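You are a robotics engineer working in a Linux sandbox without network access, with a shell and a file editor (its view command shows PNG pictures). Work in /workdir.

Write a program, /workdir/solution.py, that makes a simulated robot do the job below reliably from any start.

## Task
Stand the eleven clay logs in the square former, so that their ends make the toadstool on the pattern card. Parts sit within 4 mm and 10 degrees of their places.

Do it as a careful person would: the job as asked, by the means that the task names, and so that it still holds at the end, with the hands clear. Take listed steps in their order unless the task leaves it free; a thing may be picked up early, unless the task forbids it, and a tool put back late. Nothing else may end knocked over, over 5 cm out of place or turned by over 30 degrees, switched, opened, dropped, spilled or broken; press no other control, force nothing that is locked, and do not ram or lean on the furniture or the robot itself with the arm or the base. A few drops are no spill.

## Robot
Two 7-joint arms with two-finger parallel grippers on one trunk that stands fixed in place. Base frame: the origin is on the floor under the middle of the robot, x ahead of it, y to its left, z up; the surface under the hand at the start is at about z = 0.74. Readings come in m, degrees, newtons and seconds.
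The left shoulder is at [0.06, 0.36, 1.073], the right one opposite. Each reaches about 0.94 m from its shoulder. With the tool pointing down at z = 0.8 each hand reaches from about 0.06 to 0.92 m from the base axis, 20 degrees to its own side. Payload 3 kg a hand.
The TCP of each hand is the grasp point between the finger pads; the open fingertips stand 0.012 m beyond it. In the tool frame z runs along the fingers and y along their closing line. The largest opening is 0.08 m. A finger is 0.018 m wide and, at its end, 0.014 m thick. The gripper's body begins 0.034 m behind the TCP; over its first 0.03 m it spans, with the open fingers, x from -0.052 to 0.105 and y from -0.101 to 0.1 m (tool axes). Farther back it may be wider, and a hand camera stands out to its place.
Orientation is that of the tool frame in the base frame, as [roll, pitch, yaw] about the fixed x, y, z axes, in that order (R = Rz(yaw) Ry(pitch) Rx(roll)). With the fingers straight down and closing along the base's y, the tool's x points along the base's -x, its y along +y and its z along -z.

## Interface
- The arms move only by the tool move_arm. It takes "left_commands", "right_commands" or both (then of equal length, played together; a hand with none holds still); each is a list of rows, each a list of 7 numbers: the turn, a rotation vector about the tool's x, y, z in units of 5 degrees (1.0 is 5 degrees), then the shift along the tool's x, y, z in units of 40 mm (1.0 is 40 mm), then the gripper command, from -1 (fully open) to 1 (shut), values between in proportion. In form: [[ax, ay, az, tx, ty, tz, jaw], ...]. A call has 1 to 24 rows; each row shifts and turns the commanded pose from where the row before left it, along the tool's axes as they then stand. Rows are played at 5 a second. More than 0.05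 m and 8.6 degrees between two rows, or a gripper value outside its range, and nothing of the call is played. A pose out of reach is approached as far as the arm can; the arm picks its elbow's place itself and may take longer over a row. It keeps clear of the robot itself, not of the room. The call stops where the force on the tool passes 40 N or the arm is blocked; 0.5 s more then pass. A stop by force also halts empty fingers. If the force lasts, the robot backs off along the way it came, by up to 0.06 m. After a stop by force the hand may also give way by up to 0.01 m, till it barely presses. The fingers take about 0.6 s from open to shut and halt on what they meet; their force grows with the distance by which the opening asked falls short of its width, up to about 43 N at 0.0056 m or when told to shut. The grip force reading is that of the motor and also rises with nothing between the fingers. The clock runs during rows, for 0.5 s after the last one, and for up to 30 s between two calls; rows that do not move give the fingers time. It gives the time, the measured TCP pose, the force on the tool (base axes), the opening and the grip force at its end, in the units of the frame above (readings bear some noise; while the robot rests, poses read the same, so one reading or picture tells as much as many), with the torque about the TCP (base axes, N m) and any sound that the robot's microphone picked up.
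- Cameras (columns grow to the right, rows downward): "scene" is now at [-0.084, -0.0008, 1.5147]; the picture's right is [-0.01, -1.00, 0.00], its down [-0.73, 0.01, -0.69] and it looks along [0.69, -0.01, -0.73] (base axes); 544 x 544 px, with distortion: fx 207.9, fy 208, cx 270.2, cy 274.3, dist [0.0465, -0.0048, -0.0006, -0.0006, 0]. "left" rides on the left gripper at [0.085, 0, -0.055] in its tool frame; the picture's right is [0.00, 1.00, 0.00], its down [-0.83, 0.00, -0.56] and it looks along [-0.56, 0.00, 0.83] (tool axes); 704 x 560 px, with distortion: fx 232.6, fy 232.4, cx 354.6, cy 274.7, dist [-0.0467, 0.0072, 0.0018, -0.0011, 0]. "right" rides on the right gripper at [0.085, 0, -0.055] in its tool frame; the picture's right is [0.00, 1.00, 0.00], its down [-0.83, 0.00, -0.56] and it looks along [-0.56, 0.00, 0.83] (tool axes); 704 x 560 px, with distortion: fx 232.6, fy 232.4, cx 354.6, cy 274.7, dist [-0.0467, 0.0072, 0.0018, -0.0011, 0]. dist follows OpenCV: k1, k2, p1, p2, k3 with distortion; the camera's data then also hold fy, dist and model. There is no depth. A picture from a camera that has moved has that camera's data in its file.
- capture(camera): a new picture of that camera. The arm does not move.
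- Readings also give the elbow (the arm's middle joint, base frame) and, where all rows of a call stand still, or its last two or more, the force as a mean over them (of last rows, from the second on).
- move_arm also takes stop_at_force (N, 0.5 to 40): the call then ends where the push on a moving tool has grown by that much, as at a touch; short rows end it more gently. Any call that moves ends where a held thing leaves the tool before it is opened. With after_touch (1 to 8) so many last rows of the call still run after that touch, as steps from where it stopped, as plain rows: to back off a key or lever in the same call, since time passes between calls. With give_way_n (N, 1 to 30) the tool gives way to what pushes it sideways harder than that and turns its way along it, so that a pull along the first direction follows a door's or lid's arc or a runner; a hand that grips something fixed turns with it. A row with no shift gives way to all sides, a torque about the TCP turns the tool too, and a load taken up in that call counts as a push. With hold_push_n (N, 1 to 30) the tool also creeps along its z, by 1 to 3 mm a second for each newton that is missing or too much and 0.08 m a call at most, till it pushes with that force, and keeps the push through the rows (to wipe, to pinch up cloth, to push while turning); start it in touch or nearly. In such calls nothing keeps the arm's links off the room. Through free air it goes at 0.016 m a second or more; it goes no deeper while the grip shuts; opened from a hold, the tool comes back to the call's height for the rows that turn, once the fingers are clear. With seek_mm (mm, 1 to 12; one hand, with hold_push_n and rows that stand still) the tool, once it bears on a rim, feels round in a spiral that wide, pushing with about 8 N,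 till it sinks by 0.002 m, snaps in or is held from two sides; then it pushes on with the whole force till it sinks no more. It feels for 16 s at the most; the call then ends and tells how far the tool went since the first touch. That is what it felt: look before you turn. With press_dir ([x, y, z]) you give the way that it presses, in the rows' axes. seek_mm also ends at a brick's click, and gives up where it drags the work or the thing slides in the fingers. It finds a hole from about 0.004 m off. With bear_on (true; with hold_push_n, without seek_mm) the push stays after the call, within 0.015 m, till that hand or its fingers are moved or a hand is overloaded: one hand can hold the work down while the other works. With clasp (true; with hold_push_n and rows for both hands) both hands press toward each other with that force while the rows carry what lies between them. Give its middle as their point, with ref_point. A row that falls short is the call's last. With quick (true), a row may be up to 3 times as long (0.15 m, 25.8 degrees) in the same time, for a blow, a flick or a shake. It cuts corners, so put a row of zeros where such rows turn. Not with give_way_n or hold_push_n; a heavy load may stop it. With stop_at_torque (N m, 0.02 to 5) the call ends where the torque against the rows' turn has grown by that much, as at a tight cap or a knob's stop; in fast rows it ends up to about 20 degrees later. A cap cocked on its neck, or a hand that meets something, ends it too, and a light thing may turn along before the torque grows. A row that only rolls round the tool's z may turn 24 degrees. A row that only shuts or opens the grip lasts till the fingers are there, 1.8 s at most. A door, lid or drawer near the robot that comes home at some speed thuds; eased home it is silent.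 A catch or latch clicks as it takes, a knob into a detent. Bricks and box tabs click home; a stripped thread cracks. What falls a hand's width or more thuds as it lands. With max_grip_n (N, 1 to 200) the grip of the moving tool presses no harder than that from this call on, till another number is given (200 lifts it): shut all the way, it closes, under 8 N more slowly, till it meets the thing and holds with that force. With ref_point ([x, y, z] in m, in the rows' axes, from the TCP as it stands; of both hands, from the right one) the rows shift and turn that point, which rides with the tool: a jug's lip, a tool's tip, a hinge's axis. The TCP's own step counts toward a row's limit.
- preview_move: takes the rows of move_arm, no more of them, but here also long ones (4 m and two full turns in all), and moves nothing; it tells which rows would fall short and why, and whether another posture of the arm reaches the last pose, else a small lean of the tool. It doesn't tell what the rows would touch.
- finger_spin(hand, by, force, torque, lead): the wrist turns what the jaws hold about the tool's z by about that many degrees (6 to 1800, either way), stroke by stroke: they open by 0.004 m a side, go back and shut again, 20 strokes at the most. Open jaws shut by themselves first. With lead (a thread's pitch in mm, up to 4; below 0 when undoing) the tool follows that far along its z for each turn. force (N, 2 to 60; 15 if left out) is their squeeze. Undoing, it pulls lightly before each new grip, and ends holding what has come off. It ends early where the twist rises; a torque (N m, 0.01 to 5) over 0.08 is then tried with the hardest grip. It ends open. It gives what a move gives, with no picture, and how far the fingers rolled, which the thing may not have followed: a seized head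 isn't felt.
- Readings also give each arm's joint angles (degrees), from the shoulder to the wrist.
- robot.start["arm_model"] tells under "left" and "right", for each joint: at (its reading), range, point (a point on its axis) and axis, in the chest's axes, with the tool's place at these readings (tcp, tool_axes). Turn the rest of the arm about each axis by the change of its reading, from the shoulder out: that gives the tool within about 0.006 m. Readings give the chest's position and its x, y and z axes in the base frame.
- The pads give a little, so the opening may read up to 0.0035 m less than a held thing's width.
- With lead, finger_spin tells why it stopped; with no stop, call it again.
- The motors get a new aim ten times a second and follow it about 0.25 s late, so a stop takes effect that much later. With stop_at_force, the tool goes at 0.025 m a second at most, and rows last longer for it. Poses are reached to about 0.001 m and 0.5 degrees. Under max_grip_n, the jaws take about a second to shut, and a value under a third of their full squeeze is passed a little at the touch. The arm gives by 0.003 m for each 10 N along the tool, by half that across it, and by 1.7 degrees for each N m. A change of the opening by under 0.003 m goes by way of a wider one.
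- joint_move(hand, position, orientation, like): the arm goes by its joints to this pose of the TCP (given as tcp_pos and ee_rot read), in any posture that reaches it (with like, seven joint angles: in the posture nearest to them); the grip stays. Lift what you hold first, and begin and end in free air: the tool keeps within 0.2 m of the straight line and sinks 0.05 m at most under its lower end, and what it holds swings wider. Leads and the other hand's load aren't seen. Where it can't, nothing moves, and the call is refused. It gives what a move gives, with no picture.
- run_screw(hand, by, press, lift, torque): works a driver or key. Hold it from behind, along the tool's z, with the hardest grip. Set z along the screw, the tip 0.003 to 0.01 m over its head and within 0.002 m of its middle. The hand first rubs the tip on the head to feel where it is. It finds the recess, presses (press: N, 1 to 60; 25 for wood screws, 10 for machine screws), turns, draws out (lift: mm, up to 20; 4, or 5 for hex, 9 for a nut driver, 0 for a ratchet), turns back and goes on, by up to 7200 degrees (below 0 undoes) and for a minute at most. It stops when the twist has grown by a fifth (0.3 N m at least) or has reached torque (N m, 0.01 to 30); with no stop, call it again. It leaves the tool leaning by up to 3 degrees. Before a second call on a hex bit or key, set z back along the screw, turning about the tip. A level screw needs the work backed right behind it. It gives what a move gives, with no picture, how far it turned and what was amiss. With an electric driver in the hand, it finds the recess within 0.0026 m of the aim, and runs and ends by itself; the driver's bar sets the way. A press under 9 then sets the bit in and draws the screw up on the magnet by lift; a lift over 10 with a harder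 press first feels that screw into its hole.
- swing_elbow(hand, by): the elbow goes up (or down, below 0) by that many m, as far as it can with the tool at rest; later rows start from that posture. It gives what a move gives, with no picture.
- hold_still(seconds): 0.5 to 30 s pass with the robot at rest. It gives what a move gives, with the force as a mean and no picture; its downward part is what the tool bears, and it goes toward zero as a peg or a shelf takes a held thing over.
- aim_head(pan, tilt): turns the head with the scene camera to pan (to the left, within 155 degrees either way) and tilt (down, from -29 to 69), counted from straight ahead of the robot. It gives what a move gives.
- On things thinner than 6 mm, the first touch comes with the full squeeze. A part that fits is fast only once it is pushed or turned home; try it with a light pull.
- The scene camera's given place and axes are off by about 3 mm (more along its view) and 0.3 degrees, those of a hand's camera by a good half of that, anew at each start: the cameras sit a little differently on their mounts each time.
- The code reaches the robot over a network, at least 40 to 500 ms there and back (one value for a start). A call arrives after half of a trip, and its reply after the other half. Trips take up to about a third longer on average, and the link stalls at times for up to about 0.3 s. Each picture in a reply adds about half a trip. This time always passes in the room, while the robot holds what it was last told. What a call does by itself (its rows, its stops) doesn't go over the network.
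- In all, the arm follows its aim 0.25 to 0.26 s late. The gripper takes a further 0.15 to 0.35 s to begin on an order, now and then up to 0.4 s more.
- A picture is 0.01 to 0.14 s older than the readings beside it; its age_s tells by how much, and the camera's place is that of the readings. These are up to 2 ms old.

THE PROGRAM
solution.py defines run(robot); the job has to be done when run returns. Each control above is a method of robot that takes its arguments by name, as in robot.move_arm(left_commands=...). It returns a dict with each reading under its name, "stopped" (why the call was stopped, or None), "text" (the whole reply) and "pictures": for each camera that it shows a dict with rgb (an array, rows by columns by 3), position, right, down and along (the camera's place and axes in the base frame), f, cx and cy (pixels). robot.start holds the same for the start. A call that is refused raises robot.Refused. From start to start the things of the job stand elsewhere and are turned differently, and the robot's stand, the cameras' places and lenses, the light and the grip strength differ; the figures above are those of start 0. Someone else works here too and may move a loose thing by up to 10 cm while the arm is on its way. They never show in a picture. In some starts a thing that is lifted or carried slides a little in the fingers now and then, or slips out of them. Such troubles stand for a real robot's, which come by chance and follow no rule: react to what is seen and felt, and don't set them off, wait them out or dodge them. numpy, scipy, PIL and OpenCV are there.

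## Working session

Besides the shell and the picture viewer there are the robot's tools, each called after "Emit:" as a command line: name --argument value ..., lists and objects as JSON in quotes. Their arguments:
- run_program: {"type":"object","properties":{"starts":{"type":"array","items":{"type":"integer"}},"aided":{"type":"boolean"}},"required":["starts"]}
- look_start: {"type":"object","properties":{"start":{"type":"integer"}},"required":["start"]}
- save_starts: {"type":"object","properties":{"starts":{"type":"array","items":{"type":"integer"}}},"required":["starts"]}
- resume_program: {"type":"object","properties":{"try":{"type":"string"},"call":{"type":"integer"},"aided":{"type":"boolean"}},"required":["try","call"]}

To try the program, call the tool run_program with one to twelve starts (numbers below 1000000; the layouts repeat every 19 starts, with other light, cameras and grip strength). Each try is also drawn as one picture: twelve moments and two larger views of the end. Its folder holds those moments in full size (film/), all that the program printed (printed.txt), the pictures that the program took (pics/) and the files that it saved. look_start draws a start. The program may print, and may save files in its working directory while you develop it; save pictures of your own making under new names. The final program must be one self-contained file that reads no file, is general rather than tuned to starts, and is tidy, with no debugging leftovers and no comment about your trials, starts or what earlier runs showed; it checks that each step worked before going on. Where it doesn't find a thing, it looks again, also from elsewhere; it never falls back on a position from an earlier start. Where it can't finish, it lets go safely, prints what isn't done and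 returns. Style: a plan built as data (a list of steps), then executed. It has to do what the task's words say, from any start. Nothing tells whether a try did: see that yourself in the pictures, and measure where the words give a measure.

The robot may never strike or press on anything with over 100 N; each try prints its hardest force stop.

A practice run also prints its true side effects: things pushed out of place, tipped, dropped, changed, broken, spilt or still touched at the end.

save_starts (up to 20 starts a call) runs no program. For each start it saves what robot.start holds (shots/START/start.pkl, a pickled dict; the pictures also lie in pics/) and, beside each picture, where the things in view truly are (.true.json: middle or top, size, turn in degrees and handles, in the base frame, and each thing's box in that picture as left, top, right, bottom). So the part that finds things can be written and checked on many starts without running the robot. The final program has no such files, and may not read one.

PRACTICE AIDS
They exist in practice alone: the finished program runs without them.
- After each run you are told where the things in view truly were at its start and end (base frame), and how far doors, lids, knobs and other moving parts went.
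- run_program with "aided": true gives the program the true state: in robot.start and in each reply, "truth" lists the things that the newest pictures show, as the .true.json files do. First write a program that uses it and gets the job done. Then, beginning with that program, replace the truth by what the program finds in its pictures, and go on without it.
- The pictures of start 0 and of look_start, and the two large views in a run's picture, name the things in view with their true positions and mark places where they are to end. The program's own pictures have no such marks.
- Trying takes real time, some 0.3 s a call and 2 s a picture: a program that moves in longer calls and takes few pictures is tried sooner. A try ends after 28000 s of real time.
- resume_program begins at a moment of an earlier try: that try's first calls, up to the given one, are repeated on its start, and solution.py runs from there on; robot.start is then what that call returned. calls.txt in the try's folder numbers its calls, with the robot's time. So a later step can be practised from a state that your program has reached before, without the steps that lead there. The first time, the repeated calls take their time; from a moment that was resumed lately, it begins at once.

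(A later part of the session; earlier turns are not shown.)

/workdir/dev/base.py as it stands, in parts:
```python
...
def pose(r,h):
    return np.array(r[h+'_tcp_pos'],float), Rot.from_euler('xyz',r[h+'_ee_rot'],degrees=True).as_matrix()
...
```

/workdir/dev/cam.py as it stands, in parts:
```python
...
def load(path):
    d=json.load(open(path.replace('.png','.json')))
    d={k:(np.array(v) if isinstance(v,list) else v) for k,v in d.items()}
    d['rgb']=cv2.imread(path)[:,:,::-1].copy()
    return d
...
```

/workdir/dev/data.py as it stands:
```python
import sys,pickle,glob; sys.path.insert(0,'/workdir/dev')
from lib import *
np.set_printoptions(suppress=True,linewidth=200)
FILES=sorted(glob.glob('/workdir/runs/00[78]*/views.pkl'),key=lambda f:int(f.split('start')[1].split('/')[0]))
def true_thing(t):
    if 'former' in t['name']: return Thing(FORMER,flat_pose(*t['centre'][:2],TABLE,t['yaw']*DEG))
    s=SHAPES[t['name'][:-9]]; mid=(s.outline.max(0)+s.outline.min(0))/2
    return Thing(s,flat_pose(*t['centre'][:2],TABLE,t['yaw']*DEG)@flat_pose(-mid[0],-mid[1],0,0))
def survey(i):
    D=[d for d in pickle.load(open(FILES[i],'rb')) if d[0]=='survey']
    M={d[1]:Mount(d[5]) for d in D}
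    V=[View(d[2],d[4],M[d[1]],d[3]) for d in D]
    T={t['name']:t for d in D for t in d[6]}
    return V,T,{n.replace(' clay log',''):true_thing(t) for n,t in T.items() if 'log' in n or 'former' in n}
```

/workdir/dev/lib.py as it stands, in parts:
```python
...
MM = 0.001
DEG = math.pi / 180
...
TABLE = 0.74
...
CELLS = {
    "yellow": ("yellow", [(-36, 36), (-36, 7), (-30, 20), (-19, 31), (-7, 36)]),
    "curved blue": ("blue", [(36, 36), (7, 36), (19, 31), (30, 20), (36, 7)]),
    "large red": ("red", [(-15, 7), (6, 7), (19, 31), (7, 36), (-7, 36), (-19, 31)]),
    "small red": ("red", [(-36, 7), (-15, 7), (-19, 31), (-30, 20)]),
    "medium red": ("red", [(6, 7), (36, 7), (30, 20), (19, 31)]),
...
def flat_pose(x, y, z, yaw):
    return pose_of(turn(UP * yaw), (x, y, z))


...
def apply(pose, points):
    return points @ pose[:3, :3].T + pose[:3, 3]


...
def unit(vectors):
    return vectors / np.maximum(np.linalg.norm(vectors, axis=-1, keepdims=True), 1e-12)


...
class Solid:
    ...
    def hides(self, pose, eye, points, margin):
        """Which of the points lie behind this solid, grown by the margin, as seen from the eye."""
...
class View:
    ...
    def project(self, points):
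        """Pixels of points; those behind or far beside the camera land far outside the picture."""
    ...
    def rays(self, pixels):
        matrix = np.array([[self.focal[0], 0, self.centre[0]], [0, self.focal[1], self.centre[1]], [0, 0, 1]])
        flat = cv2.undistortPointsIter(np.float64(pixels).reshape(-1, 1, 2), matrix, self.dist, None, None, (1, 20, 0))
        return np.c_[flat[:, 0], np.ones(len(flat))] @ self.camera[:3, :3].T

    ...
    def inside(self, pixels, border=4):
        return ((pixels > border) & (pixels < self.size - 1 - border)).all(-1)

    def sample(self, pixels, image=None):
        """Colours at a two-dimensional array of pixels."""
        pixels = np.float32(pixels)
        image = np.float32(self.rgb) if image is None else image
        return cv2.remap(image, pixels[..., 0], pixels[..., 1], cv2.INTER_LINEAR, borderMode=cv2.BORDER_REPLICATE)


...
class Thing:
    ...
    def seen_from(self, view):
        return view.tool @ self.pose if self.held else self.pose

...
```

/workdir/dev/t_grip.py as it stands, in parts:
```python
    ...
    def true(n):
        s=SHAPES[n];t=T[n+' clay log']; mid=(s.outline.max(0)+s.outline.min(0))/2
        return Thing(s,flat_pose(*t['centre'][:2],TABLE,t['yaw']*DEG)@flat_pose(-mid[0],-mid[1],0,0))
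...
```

```bash
cd /workdir; cat dev/t_grip.py dev/grips.py; python3 - <<'E'
import sys; sys.path.insert(0,'dev')
from data import *
for i in range(19):
    V,T,G=survey(i)
    print(i,len(G), [ (n[:7],*np.round(t.pose[:2,3],2)) for n,t in G.items()].__repr__().replace('np.float64','').replace(' ',''))
V,T,G=survey(0)
for n,t in T.items(): print(n,t)
E
```

```text
import pickle
G={'yellow':(-30.2,30.4,135,14.7),'curved blue':(30.2,30.4,45,14.7),'large red':(-1.7,21.5,90,28),'small red':(-21.5,18.7,90,22.5),'medium red':(19.1,18.8,90,22.7),
'brown':(-1.5,1,90,11),'small blue':(-22.6,-6,0,25.9),'cream':(-1.8,-14,90,17),'large blue':(21,-10,0,29),'dark green':(-14.7,-29.5,90,12),'light green':(22,-29.5,90,12)}
def run(robot):
    A={h:Arm(robot,h) for h in HANDS}
    T={t['name']:t for t in robot.start['truth']}
    out=[]
    def d(a,b): s,r=difference(a,b); return np.round(s*1000,1).tolist(),np.round(r/DEG,1).tolist()
    def shot(a,tag):
        r=robot.capture(camera=a.hand); out.append((tag,a.hand,r['pictures'][a.hand],a.opening,a.pose,a.mount.stated,r['truth']))
        T.update({t['name']:t for t in r['truth']})
        return View(r['pictures'][a.hand],a.pose,a.mount,a.opening)
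    def true(n):
        s=SHAPES[n];t=T[n+' clay log']; mid=(s.outline.max(0)+s.outline.min(0))/2
        return Thing(s,flat_pose(*t['centre'][:2],TABLE,t['yaw']*DEG)@flat_pose(-mid[0],-mid[1],0,0))
    for h in HANDS:
        a=A[h]; V=[]
        for yaw in (-60,0,60):
            a.move(tool_pose([0.66,0.1 if h=='left' else -0.03,0.88],yaw*DEG),rest=3); V.append(shot(a,'cal'))
        th=[true(n) for n in SHAPES]; fit(th,V,(),(7,5,3,1.5,1.5),calibrate=True); print(h,a.mount.pose[:3,3],[round(t.score,2) for t in th])
        for k,n in enumerate(SHAPES):
            t=true(n)
            if (t.pose[1,3]>0.015)!=(h=='left'): continue
            gx,gy,ang,w=G[n]; depth=7*MM
            hd=wrap(yaw_of(t.pose)+ang*DEG-math.pi/2,math.pi)
            def gp(t,z): return tool_pose(apply(t.pose,np.r_[np.array([gx,gy])*MM-t.shape.home,LOG_HEIGHT+FINGERTIP-depth+z]),hd)
            a.asked_opening=w*MM+20*MM
            a.move(gp(t,0.08),gp(t,0.025),rest=3); v=shot(a,n+' pre'); t=true(n); fit([t],[v]); p0=t.pose
            hd=wrap(yaw_of(t.pose)+ang*DEG-math.pi/2-hd,math.pi)+hd
            a.move(gp(t,0),rest=2); e=d(gp(t,0),a.pose)
            a.asked_opening=0; a.play([a.row()],max_grip_n=15)
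            exp=inverse(a.pose)@t.pose
            a.move(gp(t,0.06),rest=3); v=shot(a,n+' held'); hl=Thing(t.shape,exp,True); fit([hl],[v],doubt=np.array([3*MM]*3+[5*DEG]*3))
            print(n,round(t.score,2),'arrive',e,'width',a.opening,w,'inhand',d(exp,hl.pose),round(hl.score,2),a.stopped,'F',robot.hold_still(seconds=1)[h+'_wrist_force'])
            a.move(gp(t,0.008),rest=3); want=a.pose@hl.pose
            a.asked_opening=a.opening+6*MM; a.play([a.row()]*3)
            a.move(gp(t,0.025),rest=3); v=shot(a,n+' after'); u=Thing(t.shape,flat_pose(*want[:2,3],TABLE,yaw_of(want))); w0=u.pose; fit([u],[v],(),(8,5,3,1.5))
            print('    drop',round((want[2,3]-TABLE)*1e3,1),'moved (log axes)',d(np.eye(4),inverse(w0)@u.pose),round(u.score,2),'open',a.opening)
            a.move(gp(t,0.08))
        a.move(tool_pose([0.45,-0.35 if h=='right' else 0.35,0.98]))
    pickle.dump(out,open('views.pkl','wb'))
import sys; sys.path.insert(0,'dev')
from lib import *
for n,s in SHAPES.items():
    P=s.outline; dense=np.vstack([np.linspace(a,b,200) for a,b in zip(P,np.roll(P,-1,0))]); out=[]
    for ang in sorted(set(np.round(np.arctan2(*outward_normals(P).T[::-1])%math.pi,3))):
        d=np.array([math.cos(ang),math.sin(ang)]); t=np.array([-d[1],d[0]]); a,b=dense@d,dense@t; best=None
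        for c in np.arange(-20,20,.5)*MM:
            k=np.abs(b-c)<8.5*MM
            if k.sum()<5: continue
            lo,hi=a[k].min(),a[k].max(); I=b[k&(a<lo+.3*MM)]; J=b[k&(a>hi-.3*MM)]
            m=min(I.max()-J.min(),J.max()-I.min())-0.15*abs(c)
            if best is None or m>best[0]: best=(m,c,lo,hi,np.round((np.r_[I.min(),I.max(),J.min(),J.max()]-c)*1e3,1))
        if best[0]>0.001: out.append(f"\n    ang {ang/DEG:.0f} m {best[0]*1e3:.1f} c {best[1]*1e3:.1f} w {(best[3]-best[2])*1e3:.1f} at {np.round((s.home+t*best[1]+d*(best[2]+best[3])/2)*1e3,1)} {best[4]}")
    print(n,np.round(s.home*1e3,1),*out)
0 12 [('square',(0.71),(0.01)),('darkgr',(0.59),(-0.15)),('lightg',(0.7),(-0.14)),('smallb',(0.82),(0.22)),('cream',(0.61),(-0.01)),('largeb',(0.48),(0.03)),('brown',(0.64),(0.22)),('smallr',(0.61),(-0.28)),('larger',(0.54),(0.02)),('medium',(0.75),(-0.17)),('yellow',(0.76),(0.18)),('curved',(0.61),(0.16))]
1 12 [('square',(0.58),(-0.19)),('darkgr',(0.74),(0.03)),('lightg',(0.66),(-0.03)),('smallb',(0.7),(0.15)),('cream',(0.54),(0.2)),('largeb',(0.75),(-0.28)),('brown',(0.57),(0.08)),('smallr',(0.72),(-0.09)),('larger',(0.74),(0.23)),('medium',(0.79),(-0.19)),('yellow',(0.6),(-0.04)),('curved',(0.65),(0.02))]
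2 12 [('square',(0.71),(0.02)),('darkgr',(0.58),(-0.07)),('lightg',(0.58),(-0.12)),('smallb',(0.78),(-0.12)),('cream',(0.61),(0.09)),('largeb',(0.69),(-0.15)),('brown',(0.54),(0.04)),('smallr',(0.43),(-0.06)),('larger',(0.57),(0.18)),('medium',(0.63),(-0.17)),('yellow',(0.83),(0.2)),('curved',(0.46),(-0.21))]
3 12 [('square',(0.43),(0.0)),('darkgr',(0.7),(0.13)),('lightg',(0.6),(0.13)),('smallb',(0.76),(0.09)),('cream',(0.73),(-0.02)),('largeb',(0.64),(-0.0)),('brown',(0.6),(0.22)),('smallr',(0.73),(0.02)),('larger',(0.58),(0.01)),('medium',(0.76),(-0.07)),('yellow',(0.78),(0.01)),('curved',(0.59),(-0.1))]
4 12 [('square',(0.7),(-0.1)),('darkgr',(0.67),(-0.24)),('lightg',(0.71),(0.1)),('smallb',(0.61),(-0.01)),('cream',(0.57),(-0.13)),('largeb',(0.68),(-0.37)),('brown',(0.54),(0.06)),('smallr',(0.67),(0.15)),('larger',(0.62),(0.15)),('medium',(0.59),(-0.09)),('yellow',(0.78),(0.14)),('curved',(0.47),(-0.22))]
5 12 [('square',(0.72),(0.04)),('darkgr',(0.66),(0.15)),('lightg',(0.81),(0.07)),('smallb',(0.54),(0.03)),('cream',(0.83),(0.27)),('largeb',(0.84),(-0.07)),('brown',(0.52),(-0.04)),('smallr',(0.58),(-0.06)),('larger',(0.81),(0.21)),('medium',(0.67),(0.22)),('yellow',(0.67),(-0.11)),('curved',(0.61),(0.24))]
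6 12 [('square',(0.69),(-0.02)),('darkgr',(0.69),(-0.15)),('lightg',(0.68),(-0.2)),('smallb',(0.55),(0.09)),('cream',(0.68),(-0.28)),('largeb',(0.76),(-0.36)),('brown',(0.53),(-0.17)),('smallr',(0.83),(-0.17)),('larger',(0.84),(-0.02)),('medium',(0.54),(-0.0)),('yellow',(0.72),(0.11)),('curved',(0.6),(-0.16))]
7 12 [('square',(0.76),(0.04)),('darkgr',(0.64),(0.17)),('lightg',(0.54),(0.35)),('smallb',(0.6),(0.24)),('cream',(0.58),(0.08)),('largeb',(0.81),(-0.08)),('brown',(0.58),(0.03)),('smallr',(0.7),(-0.08)),('larger',(0.75),(0.15)),('medium',(0.64),(0.11)),('yellow',(0.75),(0.33)),('curved',(0.57),(0.16))]
8 12 [('square',(0.7),(0.16)),('darkgr',(0.53),(-0.11)),('lightg',(0.43),(0.11)),('smallb',(0.65),(-0.06)),('cream',(0.5),(0.06)),('largeb',(0.63),(-0.18)),('brown',(0.49),(0.3)),('smallr',(0.69),(0.3)),('larger',(0.69),(0.03)),('medium',(0.71),(-0.16)),('yellow',(0.76),(-0.02)),('curved',(0.56),(0.17))]
9 12 [('square',(0.74),(0.1)),('darkgr',(0.5),(-0.25)),('lightg',(0.6),(0.18)),('smallb',(0.78),(-0.03)),('cream',(0.67),(-0.16)),('largeb',(0.67),(-0.27)),('brown',(0.46),(-0.06)),('smallr',(0.6),(0.01)),('larger',(0.54),(-0.0)),('medium',(0.67),(-0.1)),('yellow',(0.48),(0.08)),('curved',(0.72),(-0.22))]
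10 12 [('square',(0.64),(-0.01)),('darkgr',(0.49),(-0.11)),('lightg',(0.56),(0.13)),('smallb',(0.75),(-0.05)),('cream',(0.72),(-0.16)),('largeb',(0.8),(-0.27)),('brown',(0.53),(-0.05)),('smallr',(0.76),(0.01)),('larger',(0.53),(0.22)),('medium',(0.63),(0.1)),('yellow',(0.42),(0.06)),('curved',(0.62),(-0.12))]
11 12 [('square',(0.69),(-0.0)),('darkgr',(0.63),(0.15)),('lightg',(0.83),(-0.1)),('smallb',(0.8),(-0.02)),('cream',(0.75),(0.18)),('largeb',(0.57),(0.04)),('brown',(0.74),(0.11)),('smallr',(0.71),(0.29)),('larger',(0.82),(0.27)),('medium',(0.48),(0.08)),('yellow',(0.58),(0.1)),('curved',(0.71),(-0.12))]
12 12 [('square',(0.63),(-0.08)),('darkgr',(0.65),(-0.36)),('lightg',(0.67),(0.03)),('smallb',(0.48),(0.05)),('cream',(0.74),(-0.04)),('largeb',(0.73),(-0.19)),('brown',(0.72),(0.03)),('smallr',(0.56),(-0.18)),('larger',(0.48),(-0.1)),('medium',(0.62),(-0.27)),('yellow',(0.6),(0.02)),('curved',(0.51),(-0.17))]
13 12 [('square',(0.7),(-0.09)),('darkgr',(0.52),(0.01)),('lightg',(0.58),(0.12)),('smallb',(0.64),(0.13)),('cream',(0.57),(-0.12)),('largeb',(0.69),(-0.29)),('brown',(0.45),(-0.16)),('smallr',(0.54),(-0.3)),('larger',(0.46),(0.01)),('medium',(0.53),(-0.19)),('yellow',(0.75),(0.07)),('curved',(0.7),(-0.23))]
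14 12 [('square',(0.53),(-0.19)),('darkgr',(0.65),(-0.23)),('lightg',(0.74),(0.11)),('smallb',(0.73),(-0.07)),('cream',(0.78),(-0.09)),('largeb',(0.68),(-0.05)),('brown',(0.76),(0.04)),('smallr',(0.72),(-0.25)),('larger',(0.64),(0.15)),('medium',(0.83),(-0.15)),('yellow',(0.68),(-0.15)),('curved',(0.83),(-0.25))]
15 12 [('square',(0.75),(0.05)),('darkgr',(0.55),(0.03)),('lightg',(0.68),(0.22)),('smallb',(0.6),(0.19)),('cream',(0.75),(-0.07)),('largeb',(0.88),(-0.03)),('brown',(0.87),(0.18)),('smallr',(0.73),(0.24)),('larger',(0.77),(-0.18)),('medium',(0.81),(-0.1)),('yellow',(0.68),(-0.09)),('curved',(0.76),(-0.29))]
16 12 [('square',(0.74),(-0.12)),('darkgr',(0.85),(-0.06)),('lightg',(0.67),(0.1)),('smallb',(0.69),(0.03)),('cream',(0.74),(0.15)),('largeb',(0.62),(-0.26)),('brown',(0.8),(0.03)),('smallr',(0.53),(-0.16)),('larger',(0.52),(0.05)),('medium',(0.74),(-0.3)),('yellow',(0.61),(-0.03)),('curved',(0.74),(-0.37))]
17 12 [('square',(0.57),(0.0)),('darkgr',(0.68),(-0.13)),('lightg',(0.76),(0.01)),('smallb',(0.74),(0.16)),('cream',(0.46),(-0.1)),('largeb',(0.78),(-0.15)),('brown',(0.53),(0.1)),('smallr',(0.69),(0.22)),('larger',(0.81),(0.11)),('medium',(0.59),(-0.15)),('yellow',(0.66),(0.0)),('curved',(0.64),(0.13))]
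18 12 [('square',(0.76),(-0.26)),('darkgr',(0.68),(0.16)),('lightg',(0.52),(-0.09)),('smallb',(0.79),(0.07)),('cream',(0.84),(0.16)),('largeb',(0.63),(-0.01)),('brown',(0.75),(0.19)),('smallr',(0.75),(-0.12)),('larger',(0.56),(0.0)),('medium',(0.61),(0.06)),('yellow',(0.7),(-0.01)),('curved',(0.6),(-0.14))]
square cane former {'name': 'square cane former', 'centre': [0.712, 0.007, 0.756], 'size': [0.11, 0.11, 0.032], 'yaw': 70.0, 'tilt': 0, 'foot_top_z': [0.74, 0.772]}
dark green clay log {'name': 'dark green clay log', 'centre': [0.583, -0.153, 0.76], 'size': [0.047, 0.012, 0.04], 'yaw': -179.0, 'tilt': 0, 'foot_top_z': [0.74, 0.78]}
light green clay log {'name': 'light green clay log', 'centre': [0.696, -0.138, 0.76], 'size': [0.032, 0.012, 0.04], 'yaw': -43.0, 'tilt': 0, 'foot_top_z': [0.74, 0.78]}
small blue clay log {'name': 'small blue clay log', 'centre': [0.821, 0.219, 0.76], 'size': [0.026, 0.029, 0.04], 'yaw': 35.0, 'tilt': 0, 'foot_top_z': [0.74, 0.78]}
cream clay log {'name': 'cream clay log', 'centre': [0.606, -0.015, 0.76], 'size': [0.021, 0.017, 0.04], 'yaw': 57.0, 'tilt': 0, 'foot_top_z': [0.74, 0.78]}
large blue clay log {'name': 'large blue clay log', 'centre': [0.478, 0.032, 0.76], 'size': [0.029, 0.029, 0.04], 'yaw': -125.0, 'tilt': 0, 'foot_top_z': [0.74, 0.78]}
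brown clay log {'name': 'brown clay log', 'centre': [0.636, 0.218, 0.76], 'size': [0.064, 0.011, 0.04], 'yaw': -69.0, 'tilt': 0, 'foot_top_z': [0.74, 0.78]}
small red clay log {'name': 'small red clay log', 'centre': [0.611, -0.283, 0.76], 'size': [0.02, 0.022, 0.04], 'yaw': 115.0, 'tilt': 0, 'foot_top_z': [0.74, 0.78]}
large red clay log {'name': 'large red clay log', 'centre': [0.542, 0.023, 0.76], 'size': [0.037, 0.028, 0.04], 'yaw': -4.0, 'tilt': 0, 'foot_top_z': [0.74, 0.78]}
medium red clay log {'name': 'medium red clay log', 'centre': [0.756, -0.169, 0.76], 'size': [0.028, 0.023, 0.04], 'yaw': -27.0, 'tilt': 0, 'foot_top_z': [0.74, 0.78]}
yellow clay log {'name': 'yellow clay log', 'centre': [0.756, 0.186, 0.76], 'size': [0.025, 0.025, 0.04], 'yaw': 151.0, 'tilt': 0, 'foot_top_z': [0.74, 0.78]}
curved blue clay log {'name': 'curved blue clay log', 'centre': [0.616, 0.149, 0.76], 'size': [0.025, 0.025, 0.04], 'yaw': 79.0, 'tilt': 0, 'foot_top_z': [0.74, 0.78]}
tiny purple toadstool {'name': 'tiny purple toadstool', 'centre': [0.469, 0.362, 0.758], 'size': [0.028, 0.028, 0.036], 'yaw': -90.0, 'tilt': 0, 'foot_top_z': [0.74, 0.776]}
tiny yellow toadstool {'name': 'tiny yellow toadstool', 'centre': [0.482, 0.427, 0.758], 'size': [0.028, 0.028, 0.036], 'yaw': -90.0, 'tilt': 0, 'foot_top_z': [0.74, 0.776]}
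stone well {'name': 'stone well', 'centre': [0.537, 0.36, 0.75], 'size': [0.029, 0.029, 0.02], 'yaw': -90.0, 'tilt': 0, 'foot_top_z': [0.74, 0.76]}
baking pin {'name': 'baking pin', 'centre': [0.672, -0.385, 0.818], 'size': [0.012, 0.012, 0.136], 'yaw': -90.0, 'tilt': 0, 'foot_top_z': [0.75, 0.886]}
orange snail {'name': 'orange snail', 'centre': [0.546, 0.434, 0.756], 'size': [0.034, 0.012, 0.032], 'yaw': -70.0, 'tilt': 0, 'foot_top_z': [0.74, 0.772]}
blue garden seat {'name': 'blue garden seat', 'centre': [0.599, 0.36, 0.755], 'size': [0.036, 0.016, 0.03], 'yaw': -102.0, 'tilt': 0, 'foot_top_z': [0.74, 0.77]}
picket fence {'name': 'picket fence', 'centre': [0.652, 0.357, 0.755], 'size': [0.048, 0.012, 0.03], 'yaw': -84.0, 'tilt': 0, 'foot_top_z': [0.74, 0.77]}
drilled pin block {'name': 'drilled pin block', 'centre': [0.672, -0.385, 0.754], 'size': [0.06, 0.15, 0.028], 'yaw': -90.0, 'tilt': 0, 'foot_top_z': [0.74, 0.768]}
```

```bash
cd /workdir; python3 - <<'E'
import sys; sys.path.insert(0,'dev')
from data import *
from PIL import Image
V,T,G=survey(4)
rows=[np.hstack([v.rgb for v in V[:3]]),np.hstack([v.rgb for v in V[3:]])]
Image.fromarray(np.vstack(rows)).save('v/s4.png')
E
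```

```text
(no output)
```

View /workdir/v/s4.png

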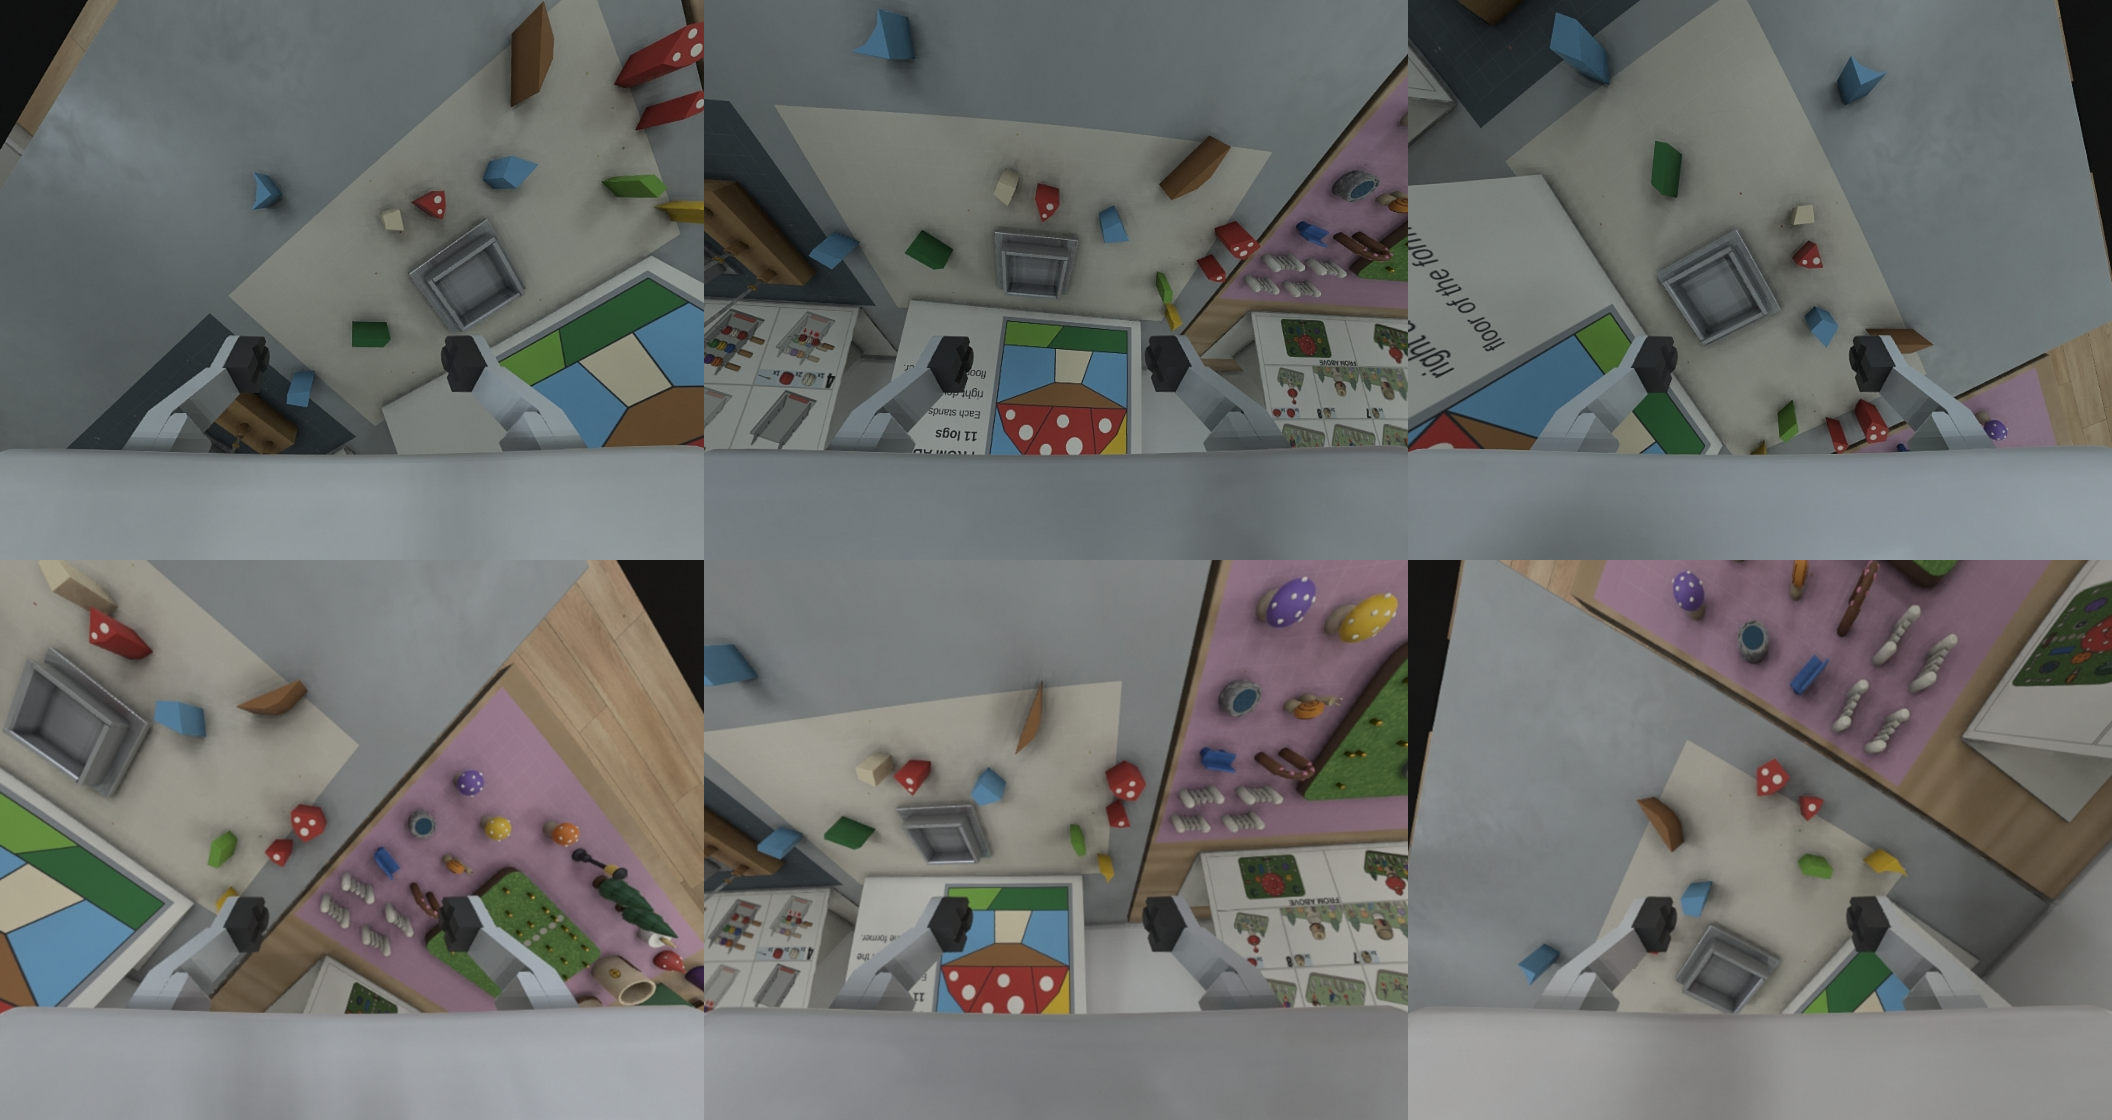

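```bash
cd /workdir; cat > dev/colours.py <<'E'
import sys; sys.path.insert(0,'dev')
from data import *
import collections
def sil(v,t,shrink=0):
    m=np.zeros(v.rgb.shape[:2],np.uint8)
    for p in t.shape.pieces:
        px=v.project(apply(t.seen_from(v),p))
        if np.abs(px).max()<3000: cv2.fillConvexPoly(m,cv2.convexHull(np.int32(px*16)),1,shift=4)
    return m
def handmask(v):
    ys,xs=np.mgrid[0:560:4,0:704:4]; r=v.rays(np.c_[xs.ravel(),ys.ravel()])
    h=v.fingers.hides(v.tool,v.eye,v.eye+unit(r)*0.3,1.5*MM).reshape(ys.shape)
    return cv2.resize(h.astype(np.uint8),(704,560),interpolation=cv2.INTER_NEAREST)
if __name__=='__main__':
  S=collections.defaultdict(list)
  for i in range(19):
    V,T,G=survey(i)
    line=[]
    for v in V:
        hm=cv2.dilate(handmask(v),np.ones((7,7)))
        L=np.log(cv2.GaussianBlur(np.float32(v.rgb),(0,0),0.8)+3)
        palm=np.median(L[480:550,100:600].reshape(-1,3),0)
        line.append(np.round([palm[0]-palm[1],palm[2]-palm[1],np.exp(palm[1])],2))
        ms={n:sil(v,t) for n,t in G.items()}
        tot=sum(ms.values())
        for n,m in ms.items():
            k=cv2.erode(((m>0)&(tot==1)&(hm==0)).astype(np.uint8),np.ones((5,5)))>0
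            if k.sum()>30:
                c=L[k]-palm; c=c[np.random.choice(len(c),60)]
                S[CELLS[n][0] if n in CELLS else 'former'].append(np.c_[c[:,0]-c[:,1],c[:,2]-c[:,1],c.mean(1),np.full(60,i)])
        for tag,(x0,x1,y0,y1) in {'bg':(0.4,0.78,-0.25,0.2)}.items():
            P=np.c_[np.random.uniform(x0,x1,400),np.random.uniform(y0,y1,400),np.full(400,TABLE)]; px=v.project(P); px=np.int32(px[v.inside(px)])
            px=px[(cv2.dilate(tot,np.ones((7,7)))[px[:,1],px[:,0]]==0)&(hm[px[:,1],px[:,0]]==0)]
            c=L[px[:,1],px[:,0]]-palm; S[tag].append(np.c_[c[:,0]-c[:,1],c[:,2]-c[:,1],c.mean(1),np.full(len(c),i)])
    print(i,*line)
  S={k:np.vstack(v) for k,v in S.items()}
  for k,c in S.items(): print(k,np.round(np.percentile(c[:,:3],[2,16,50,84,98],axis=0).T,2).tolist())
  im=np.full((1000,1500,3),255,np.uint8)
  col={'bg':(150,150,150),'former':(0,0,0),'yellow':(220,200,0),'blue':(0,100,255),'red':(255,0,0),'brown':(130,70,20),'cream':(255,0,255),'dark green':(0,100,0),'light green':(0,230,0)}
  for k in col:
    for a,b,_,_ in S[k][::(3 if k=='bg' else 1)]: cv2.circle(im,(int(600+a*450),int(250-b*450)),1,col[k],-1)
  cv2.imwrite('v/col.png',im[...,::-1])
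E
python3 dev/colours.py
```

```text
0 [ -0.03   0.05 140.33] [ -0.03   0.05 106.88] [ -0.04   0.06 123.04] [ -0.     0.03 121.08] [  0.01   0.02 107.2 ] [  0.02   0.   118.66]
1 [ -0.     0.03 159.78] [ -0.01   0.03 109.02] [ -0.01   0.04 134.03] [ -0.09   0.08 146.39] [ -0.07   0.06 122.27] [ -0.06   0.04 152.42]
2 [ -0.    -0.04 190.01] [ -0.01  -0.03 150.58] [ -0.02  -0.02 175.84] [  0.    -0.01 184.53] [  0.02  -0.03 148.92] [  0.04  -0.06 192.66]
3 [ -0.02  -0.02 179.63] [ -0.03  -0.02 122.54] [ -0.03  -0.02 128.92] [ -0.14   0.06 190.12] [ -0.13   0.04 144.08] [ -0.12   0.02 192.9 ]
4 [ -0.05   0.01 151.48] [ -0.07   0.02 119.26] [ -0.07   0.03 141.97] [ -0.03   0.03 161.02] [ -0.01   0.01 127.7 ] [  0.    -0.01 150.14]
5 [  0.03  -0.03 176.57] [  0.02  -0.04 123.76] [  0.02  -0.03 125.5 ] [ -0.01  -0.01 155.71] [  0.01  -0.03 131.63] [  0.02  -0.04 159.18]
6 [ -0.    -0.03 161.33] [ -0.01  -0.03 134.58] [ -0.02  -0.02 172.34] [ -0.01  -0.06 162.44] [  0.01  -0.08 121.76] [  0.03  -0.09 156.75]
7 [ -0.03   0.01 171.37] [ -0.04   0.   126.57] [ -0.04   0.01 140.4 ] [  0.05  -0.03 165.76] [  0.06  -0.04 122.48] [  0.07  -0.05 140.9 ]
8 [  0.01  -0.03 169.99] [ -0.01  -0.03 130.48] [ -0.01  -0.03 137.92] [ -0.04   0.02 168.47] [ -0.03   0.   136.24] [ -0.    -0.02 182.73]
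9 [ -0.05  -0.   159.47] [ -0.07  -0.   121.6 ] [ -0.07   0.01 131.49] [ -0.    -0.01 138.27] [  0.02  -0.03 110.55] [  0.03  -0.05 136.63]
10 [ -0.03   0.03 170.64] [ -0.03   0.02 123.76] [ -0.04   0.03 158.91] [ -0.04   0.02 186.65] [ -0.03   0.01 141.27] [ -0.02  -0.01 162.88]
11 [  0.02  -0.02 144.58] [  0.    -0.02 102.85] [ -0.    -0.01 114.19] [ -0.01   0.   162.01] [  0.01  -0.02 135.58] [  0.02  -0.04 161.77]
12 [ -0.05   0.01 190.46] [ -0.06   0.02 135.3 ] [ -0.06   0.02 147.6 ] [ -0.02   0.03 159.32] [ -0.     0.01 115.86] [  0.01  -0.01 137.41]
13 [ -0.09   0.05 170.82] [ -0.1    0.05 122.72] [ -0.1    0.06 154.79] [ -0.04   0.02 161.46] [ -0.02   0.   137.89] [ -0.01  -0.01 156.85]
14 [ -0.07   0.02 165.61] [ -0.08   0.02 128.34] [ -0.08   0.03 140.82] [ -0.02  -0.01 166.49] [ -0.    -0.03 131.95] [  0.01  -0.05 168.68]
15 [  0.    -0.01 160.17] [ -0.    -0.01 137.29] [ -0.01  -0.01 134.89] [  0.01  -0.01 148.41] [  0.03  -0.03 117.57] [  0.04  -0.04 147.28]
16 [ -0.04   0.01 201.51] [ -0.05   0.02 158.73] [ -0.05   0.03 173.11] [ -0.03   0.03 168.33] [ -0.02   0.01 128.72] [ -0.01  -0.01 160.39]
17 [ -0.01  -0.01 176.18] [ -0.02  -0.01 138.62] [ -0.02  -0.   166.75] [  0.02   0.02 178.66] [  0.04   0.   142.26] [  0.05  -0.01 176.02]
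18 [  0.01  -0.02 163.61] [ -0.01  -0.01 131.14] [ -0.01   0.   146.7 ] [ -0.05   0.02 151.11] [ -0.03  -0.   121.63] [ -0.01  -0.02 151.51]
former [[-0.04, -0.02, -0.0, 0.01, 0.03], [-0.06, -0.03, -0.01, 0.01, 0.03], [-1.05, -0.77, -0.5, -0.27, 0.0]]
dark green [[-0.59, -0.56, -0.52, -0.43, -0.19], [-0.56, -0.53, -0.5, -0.43, -0.26], [-1.62, -1.32, -1.04, -0.85, -0.62]]
light green [[-0.33, -0.32, -0.3, -0.27, -0.16], [-0.87, -0.83, -0.78, -0.69, -0.43], [-1.21, -0.95, -0.67, -0.49, -0.3]]
cream [[0.04, 0.05, 0.06, 0.08, 0.11], [-0.22, -0.19, -0.17, -0.15, -0.13], [-0.68, -0.42, -0.15, 0.04, 0.22]]
blue [[-0.38, -0.36, -0.34, -0.31, -0.2], [0.1, 0.15, 0.17, 0.19, 0.2], [-1.0, -0.68, -0.41, -0.22, -0.06]]
brown [[0.19, 0.29, 0.32, 0.34, 0.36], [-0.47, -0.43, -0.39, -0.33, -0.21], [-1.45, -1.12, -0.81, -0.56, -0.38]]
red [[0.09, 0.55, 0.88, 0.95, 0.99], [-0.16, -0.13, -0.11, -0.07, -0.04], [-1.43, -1.18, -0.89, -0.54, 0.1]]
yellow [[0.13, 0.18, 0.19, 0.21, 0.23], [-1.16, -1.11, -1.05, -0.91, -0.52], [-1.15, -0.85, -0.6, -0.37, -0.17]]
bg [[-0.04, -0.02, 0.02, 0.04, 0.05], [-0.1, -0.09, -0.07, -0.01, 0.02], [-0.44, -0.25, -0.11, 0.04, 0.16]]
```

View /workdir/v/col.png

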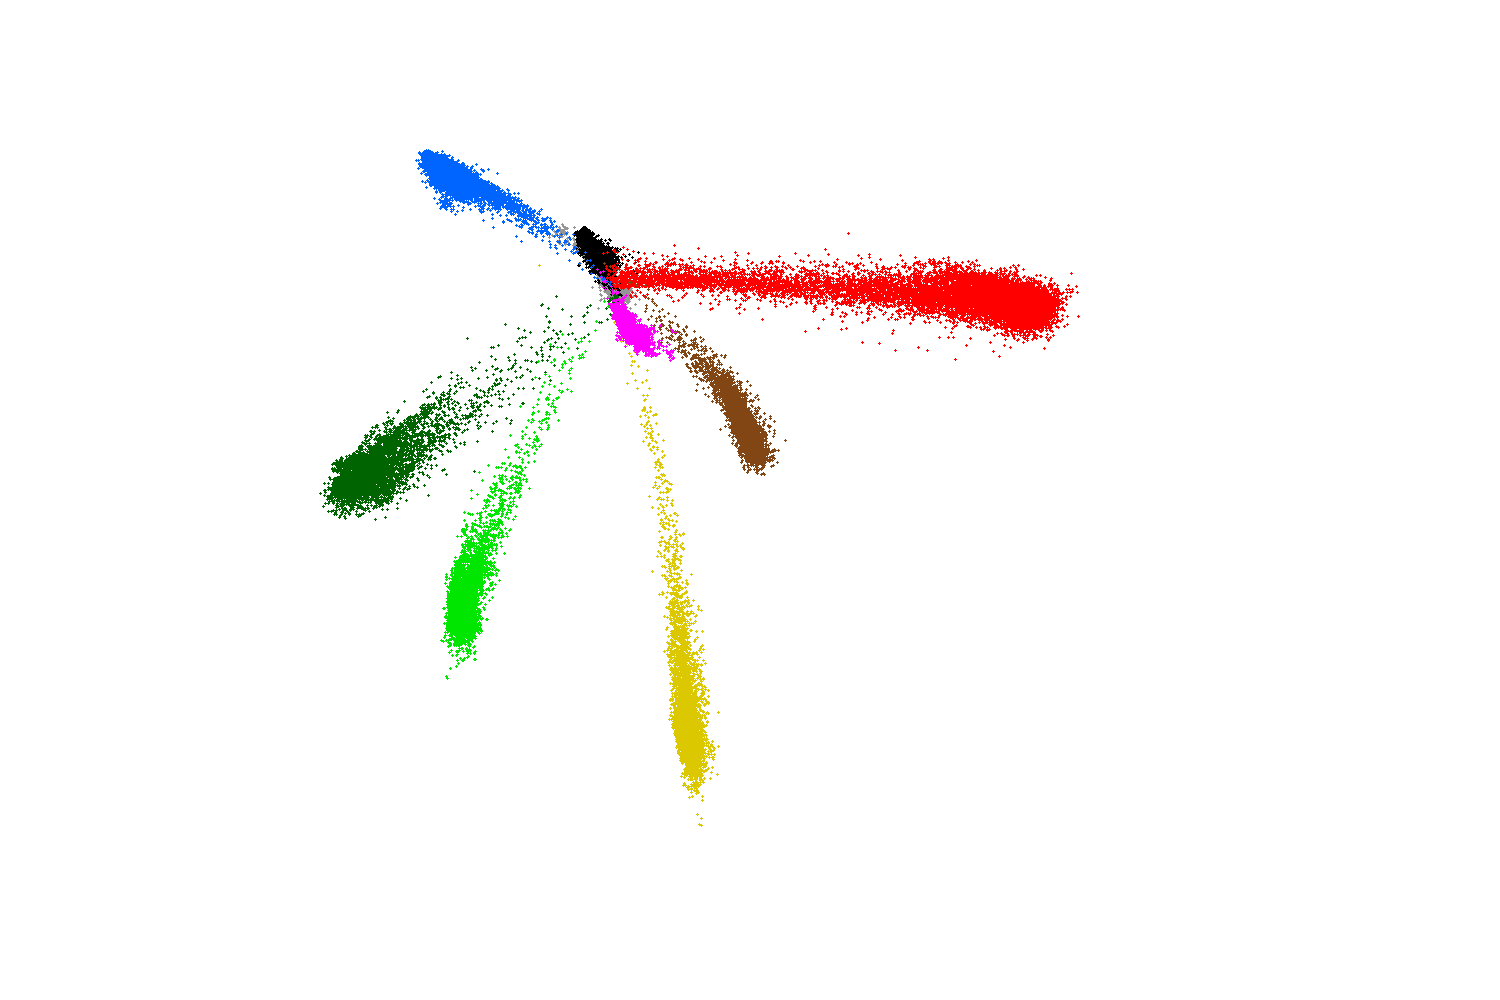

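```bash
cd /workdir; cat dev/card.py; python3 - <<'E'
import sys; sys.path.insert(0,'dev')
from data import *
for i in (0,4,5,10,15):
    V,T,G=survey(i)
    for n,t in T.items():
        if 'card' in n or 'block' in n or 'sheet' in n: print(i,t)
print(list(T))
s=pickle.load(open('shots/0/start.pkl','rb'))
print(s.keys()); print(s['arm_model'])
import json
for t in json.load(open(glob.glob('shots/0/pics/*scene.true.json')[0])) if 0 else []: print(t)
E
ls shots/0/pics; head -c 1500 shots/0/pics/*scene.true.json; grep -o '"name": "[^"]*card[^}]*' shots/*/pics/*scene.true.json | head -5
```

```text
import sys; sys.path.insert(0,'dev')
from cam import *
p=load('runs/002_start0/pics/002_right.png'); q=load('runs/002_start0/pics/004_right.png')
def px(pts,x0,y0): 
    a=(np.array(pts,float)+.5)/4-.5+[x0,y0]; return np.c_[703-a[:,0],559-a[:,1]]
A=px([(114,99),(817,96),(868,817),(74,807)],270,140)
B=px([(1070-960,56),(1841-960,54),(1925-960,842),(1020-960,834)],265,110)
def und(p,uv):
    K,D=KD(p); return cv2.undistortPoints(uv.reshape(-1,1,2),K,D).reshape(-1,2)
pts={'ytop':(388,98),'btop':(527,97),'l2':(274,143),'r2':(646,141),'l1':(161,241),'L':(100,362),'R':(831,365),'b1':(309,362),'b2':(527,363),'s1':(370,481),'s2':(528,482),'s3':(306,667),'s4':(543,671),'gL':(83,665),'gR':(857,674),'g1':(596,673),'g2':(505,814)}
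S=np.array([(0,1),(1,1),(1,0),(0,0)],np.float32)
for (pp,C,pts,o) in [(p,A,pts,(270,140)),(q,B,{'ytop':(1380-960,54),'btop':(1530-960,53),'l2':(1248-960,100),'r2':(1662-960,99),'l1':(1123-960,207),'L':(1053-960,340),'R':(1874-960,342),'b1':(1290-960,338),'b2':(1532-960,339),'s1':(1356-960,466),'s2':(1537-960,467),'s3':(1285-960,677),'s4':(1557-960,679),'gL':(1029-960,676),'gR':(1908-960,681),'g1':(1617-960,680),'g2':(1514-960,839)},(265,110))]:
    H=cv2.getPerspectiveTransform(und(pp,C).astype(np.float32),S)
    for k,v in pts.items():
        u=cv2.perspectiveTransform(und(pp,px([v],*o)).reshape(-1,1,2),H).ravel()
        print(k,np.round(u,3),np.round((u-.5)*72,1),np.round((u-.5)*70,1))
0 {'name': 'drilled pin block', 'centre': [0.672, -0.385, 0.754], 'size': [0.06, 0.15, 0.028], 'yaw': -90.0, 'tilt': 0, 'foot_top_z': [0.74, 0.768]}
5 {'name': 'drilled pin block', 'centre': [0.722, -0.335, 0.754], 'size': [0.06, 0.15, 0.028], 'yaw': -90.0, 'tilt': 0, 'foot_top_z': [0.74, 0.768]}
5 {'name': 'pattern card', 'centre': [0.976, 0.045, 0.873], 'size': [0.42, 0.193, 0.265], 'yaw': -90.0, 'tilt': 0, 'foot_top_z': [0.74, 1.005]}
10 {'name': 'drilled pin block', 'centre': [0.672, -0.385, 0.754], 'size': [0.06, 0.15, 0.028], 'yaw': -90.0, 'tilt': 0, 'foot_top_z': [0.74, 0.768]}
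10 {'name': 'pattern card', 'centre': [0.902, 0.056, 0.873], 'size': [0.42, 0.193, 0.265], 'yaw': -93.0, 'tilt': 0, 'foot_top_z': [0.74, 1.005]}
['square cane former', 'dark green clay log', 'light green clay log', 'small blue clay log', 'cream clay log', 'large blue clay log', 'brown clay log', 'small red clay log', 'large red clay log', 'medium red clay log', 'yellow clay log', 'curved blue clay log', 'tiny purple toadstool', 'tiny yellow toadstool', 'tiny orange toadstool', 'baking pin', 'stone well', 'blue garden seat']
dict_keys(['stopped', 'text', 'time', 'left_tcp_pos', 'left_ee_rot', 'left_wrist_force', 'left_torque', 'left_grip_width', 'left_gripper_force', 'left_joint angles', 'left_elbow', 'right_tcp_pos', 'right_ee_rot', 'right_wrist_force', 'right_torque', 'right_grip_width', 'right_gripper_force', 'right_joint angles', 'right_elbow', 'chest position', 'chest axes', 'head pan, tilt', 'pictures', 'arm_model'])
{'left': {'at': [-1.36, 1.01, -0.04, 131.23, 0.0, 47.76, -1.38], 'range': [[-164.0, 164.0], [-99.0, 99.0], [-164.0, 164.0], [6.0, 174.0], [-164.0, 164.0], [-33.0, 179.0], [-209.0, 119.0]], 'point': [[0.06, 0.36, 0.0], [0.06, 0.36, 0.0], [0.0656, 0.3601, 0.316], [0.148, 0.3622, 0.3145], [0.4877, 0.3705, 0.1174], [0.4877, 0.3705, 0.1174], [0.5756, 0.3726, 0.0104]], 'axis': [[0.0, 0.0, -1.0], [-0.0238, 0.9997, 0.0], [-0.0176, -0.0004, -0.9998], [-0.0245, 0.9997, 0.0], [-0.7401, -0.0181, 0.6723], [-0.0245, 0.9997, 0.0], [0.0, 0.0, 1.0]], 'slides': [False, False, False, False, False, False, False], 'tcp': [0.5756, 0.3726, -0.0896], 'tool_axes': [[-1.0, -0.0004, 0.0], [-0.0004, 1.0, 0.0], [0.0, 0.0, -1.0]]}, 'right': {'at': [20.71, 1.41, 4.36, 122.96, -0.13, 55.63, 25.12], 'range': [[-164.0, 164.0], [-99.0, 99.0], [-164.0, 164.0], [6.0, 174.0], [-164.0, 164.0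], [-33.0, 179.0], [-209.0, 119.0]], 'point': [[0.06, -0.36, 0.0], [0.06, -0.36, 0.0], [0.0673, -0.3572, 0.3159], [0.142, -0.3223, 0.3139], [0.4712, -0.168, 0.1652], [0.4712, -0.168, 0.1652], [0.5508, -0.1306, 0.0582]], 'axis': [[0.0, 0.0, 1.0], [-0.3536, 0.9354, 0.0], [0.023, 0.0087, 0.9997], [-0.4237, 0.9058, 0.0019], [0.7472, 0.3507, -0.5645], [-0.4249, 0.9053, 0.0], [0.0, 0.0, -1.0]], 'slides': [False, False, False, False, False, False, False], 'tcp': [0.5508, -0.1306, -0.0418], 'tool_axes': [[-1.0, -0.0004, 0.0], [-0.0004, 1.0, 0.0], [0.0, 0.0, -1.0]]}}
000_left.json
000_left.png
000_left.true.json
000_right.json
000_right.png
000_right.true.json
000_scene.json
000_scene.png
000_scene.true.json
{"time_s": 0.0, "things": [{"name": "square cane former", "centre": [0.712, 0.007, 0.756], "size": [0.11, 0.11, 0.032], "yaw": 70.0, "tilt": 0, "foot_top_z": [0.74, 0.772], "box": [253, 255, 279, 275]}, {"name": "dark green clay log", "centre": [0.583, -0.153, 0.76], "size": [0.047, 0.012, 0.04], "yaw": -179.0, "tilt": 0, "foot_top_z": [0.74, 0.78], "box": [298, 275, 302, 287]}, {"name": "light green clay log", "centre": [0.696, -0.138, 0.76], "size": [0.032, 0.012, 0.04], "yaw": -43.0, "tilt": 0, "foot_top_z": [0.74, 0.78], "box": [292, 261, 298, 270]}, {"name": "small blue clay log", "centre": [0.821, 0.219, 0.76], "size": [0.026, 0.029, 0.04], "yaw": 35.0, "tilt": 0, "foot_top_z": [0.74, 0.78], "box": [227, 246, 233, 255]}, {"name": "cream clay log", "centre": [0.606, -0.015, 0.76], "size": [0.021, 0.017, 0.04], "yaw": 57.0, "tilt": 0, "foot_top_z": [0.74, 0.78], "box": [269, 274, 274, 283]}, {"name": "large blue clay log", "centre": [0.478, 0.032, 0.76], "size": [0.029, 0.029, 0.04], "yaw": -125.0, "tilt": 0, "foot_top_z": [0.74, 0.78], "box": [256, 295, 266, 306]}, {"name":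 "brown clay log", "centre": [0.636, 0.218, 0.76], "size": [0.064, 0.011, 0.04], "yaw": -69.0, "tilt": 0, "foot_top_z": [0.74, 0.78], "box": [217, 269, 230, 278]}, {"name": "small red clay log", "centre": [0.611, -0.283, 0.76], "size": [0.02, 0.022, 0.04], "yaw": 115.0, "tilt": 0, "foot_top_z": [0.74, 0.78], "box": [321, 273, 327, 282]}, {"name": "large red clay log", "centre": [0.542, 0.023, 0.76], "s
```

```bash
cd /workdir; python3 - <<'E'
import sys,json; sys.path.insert(0,'dev')
from data import *
for i in range(19):
    T={t['name']:t for t in json.load(open(f'shots/{i}/pics/000_scene.true.json'))['things']}
    print(i,[(n[:9],t['centre'][:2],t['yaw']) for n,t in T.items() if 'card' in n or 'block' in n])
print([ (n,t['centre'],t['size']) for n,t in T.items() if 'log' not in n])
# rectify the card
from PIL import Image
out=[]
for i in (4,5,10):
    T={t['name']:t for t in json.load(open(f'shots/{i}/pics/000_scene.true.json'))['things']}
    t=T['pattern card']; V,_,G=survey(i)
    P=flat_pose(*t['centre'][:2],TABLE,(t['yaw']+90)*DEG)@flat_pose(-0.0965,0,0,0)
    for v in V[1],V[4]:
        u,w=np.meshgrid(np.arange(250,-250,-1)*MM,np.arange(330,-30,-1)*MM)
        pts=apply(P,np.stack([w*0.5,u,w*0.866],-1))
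        out.append(np.uint8(v.sample(v.project(pts))))
Image.fromarray(np.vstack([np.hstack(out[::2]),np.hstack(out[1::2])])).save('v/cardr.png')
s=pickle.load(open('shots/4/start.pkl','rb')); Image.fromarray(s['pictures']['scene']['rgb'][130:380,120:420]).resize((1200,1000),Image.BICUBIC).save('v/sc4.png')
E
```

```text
0 []
1 [('drilled p', [0.672, -0.385], -90.0)]
2 []
3 []
4 []
5 []
6 []
7 [('drilled p', [0.722, -0.285], -90.0)]
8 [('drilled p', [0.672, -0.335], -90.0)]
9 [('drilled p', [0.672, -0.385], -90.0)]
10 []
11 []
12 []
13 []
14 []
15 []
16 []
17 []
18 []
[('square cane former', [0.762, -0.265, 0.756], [0.11, 0.11, 0.032]), ('tiny purple toadstool', [0.519, 0.312, 0.758], [0.028, 0.028, 0.036]), ('baking pin', [0.672, -0.435, 0.818], [0.012, 0.012, 0.136]), ('stone well', [0.587, 0.31, 0.75], [0.029, 0.029, 0.02]), ('blue garden seat', [0.649, 0.31, 0.755], [0.036, 0.016, 0.03])]Traceback (most recent call last):
  File "<stdin>", line 12, in <module>
KeyError: 'pattern card'
```

View /workdir/v/cardr.png

```text
The path /workdir/v/cardr.png does not exist. Please provide a valid path.
```

View /workdir/v/sc4.png

```text
The path /workdir/v/sc4.png does not exist. Please provide a valid path.
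```

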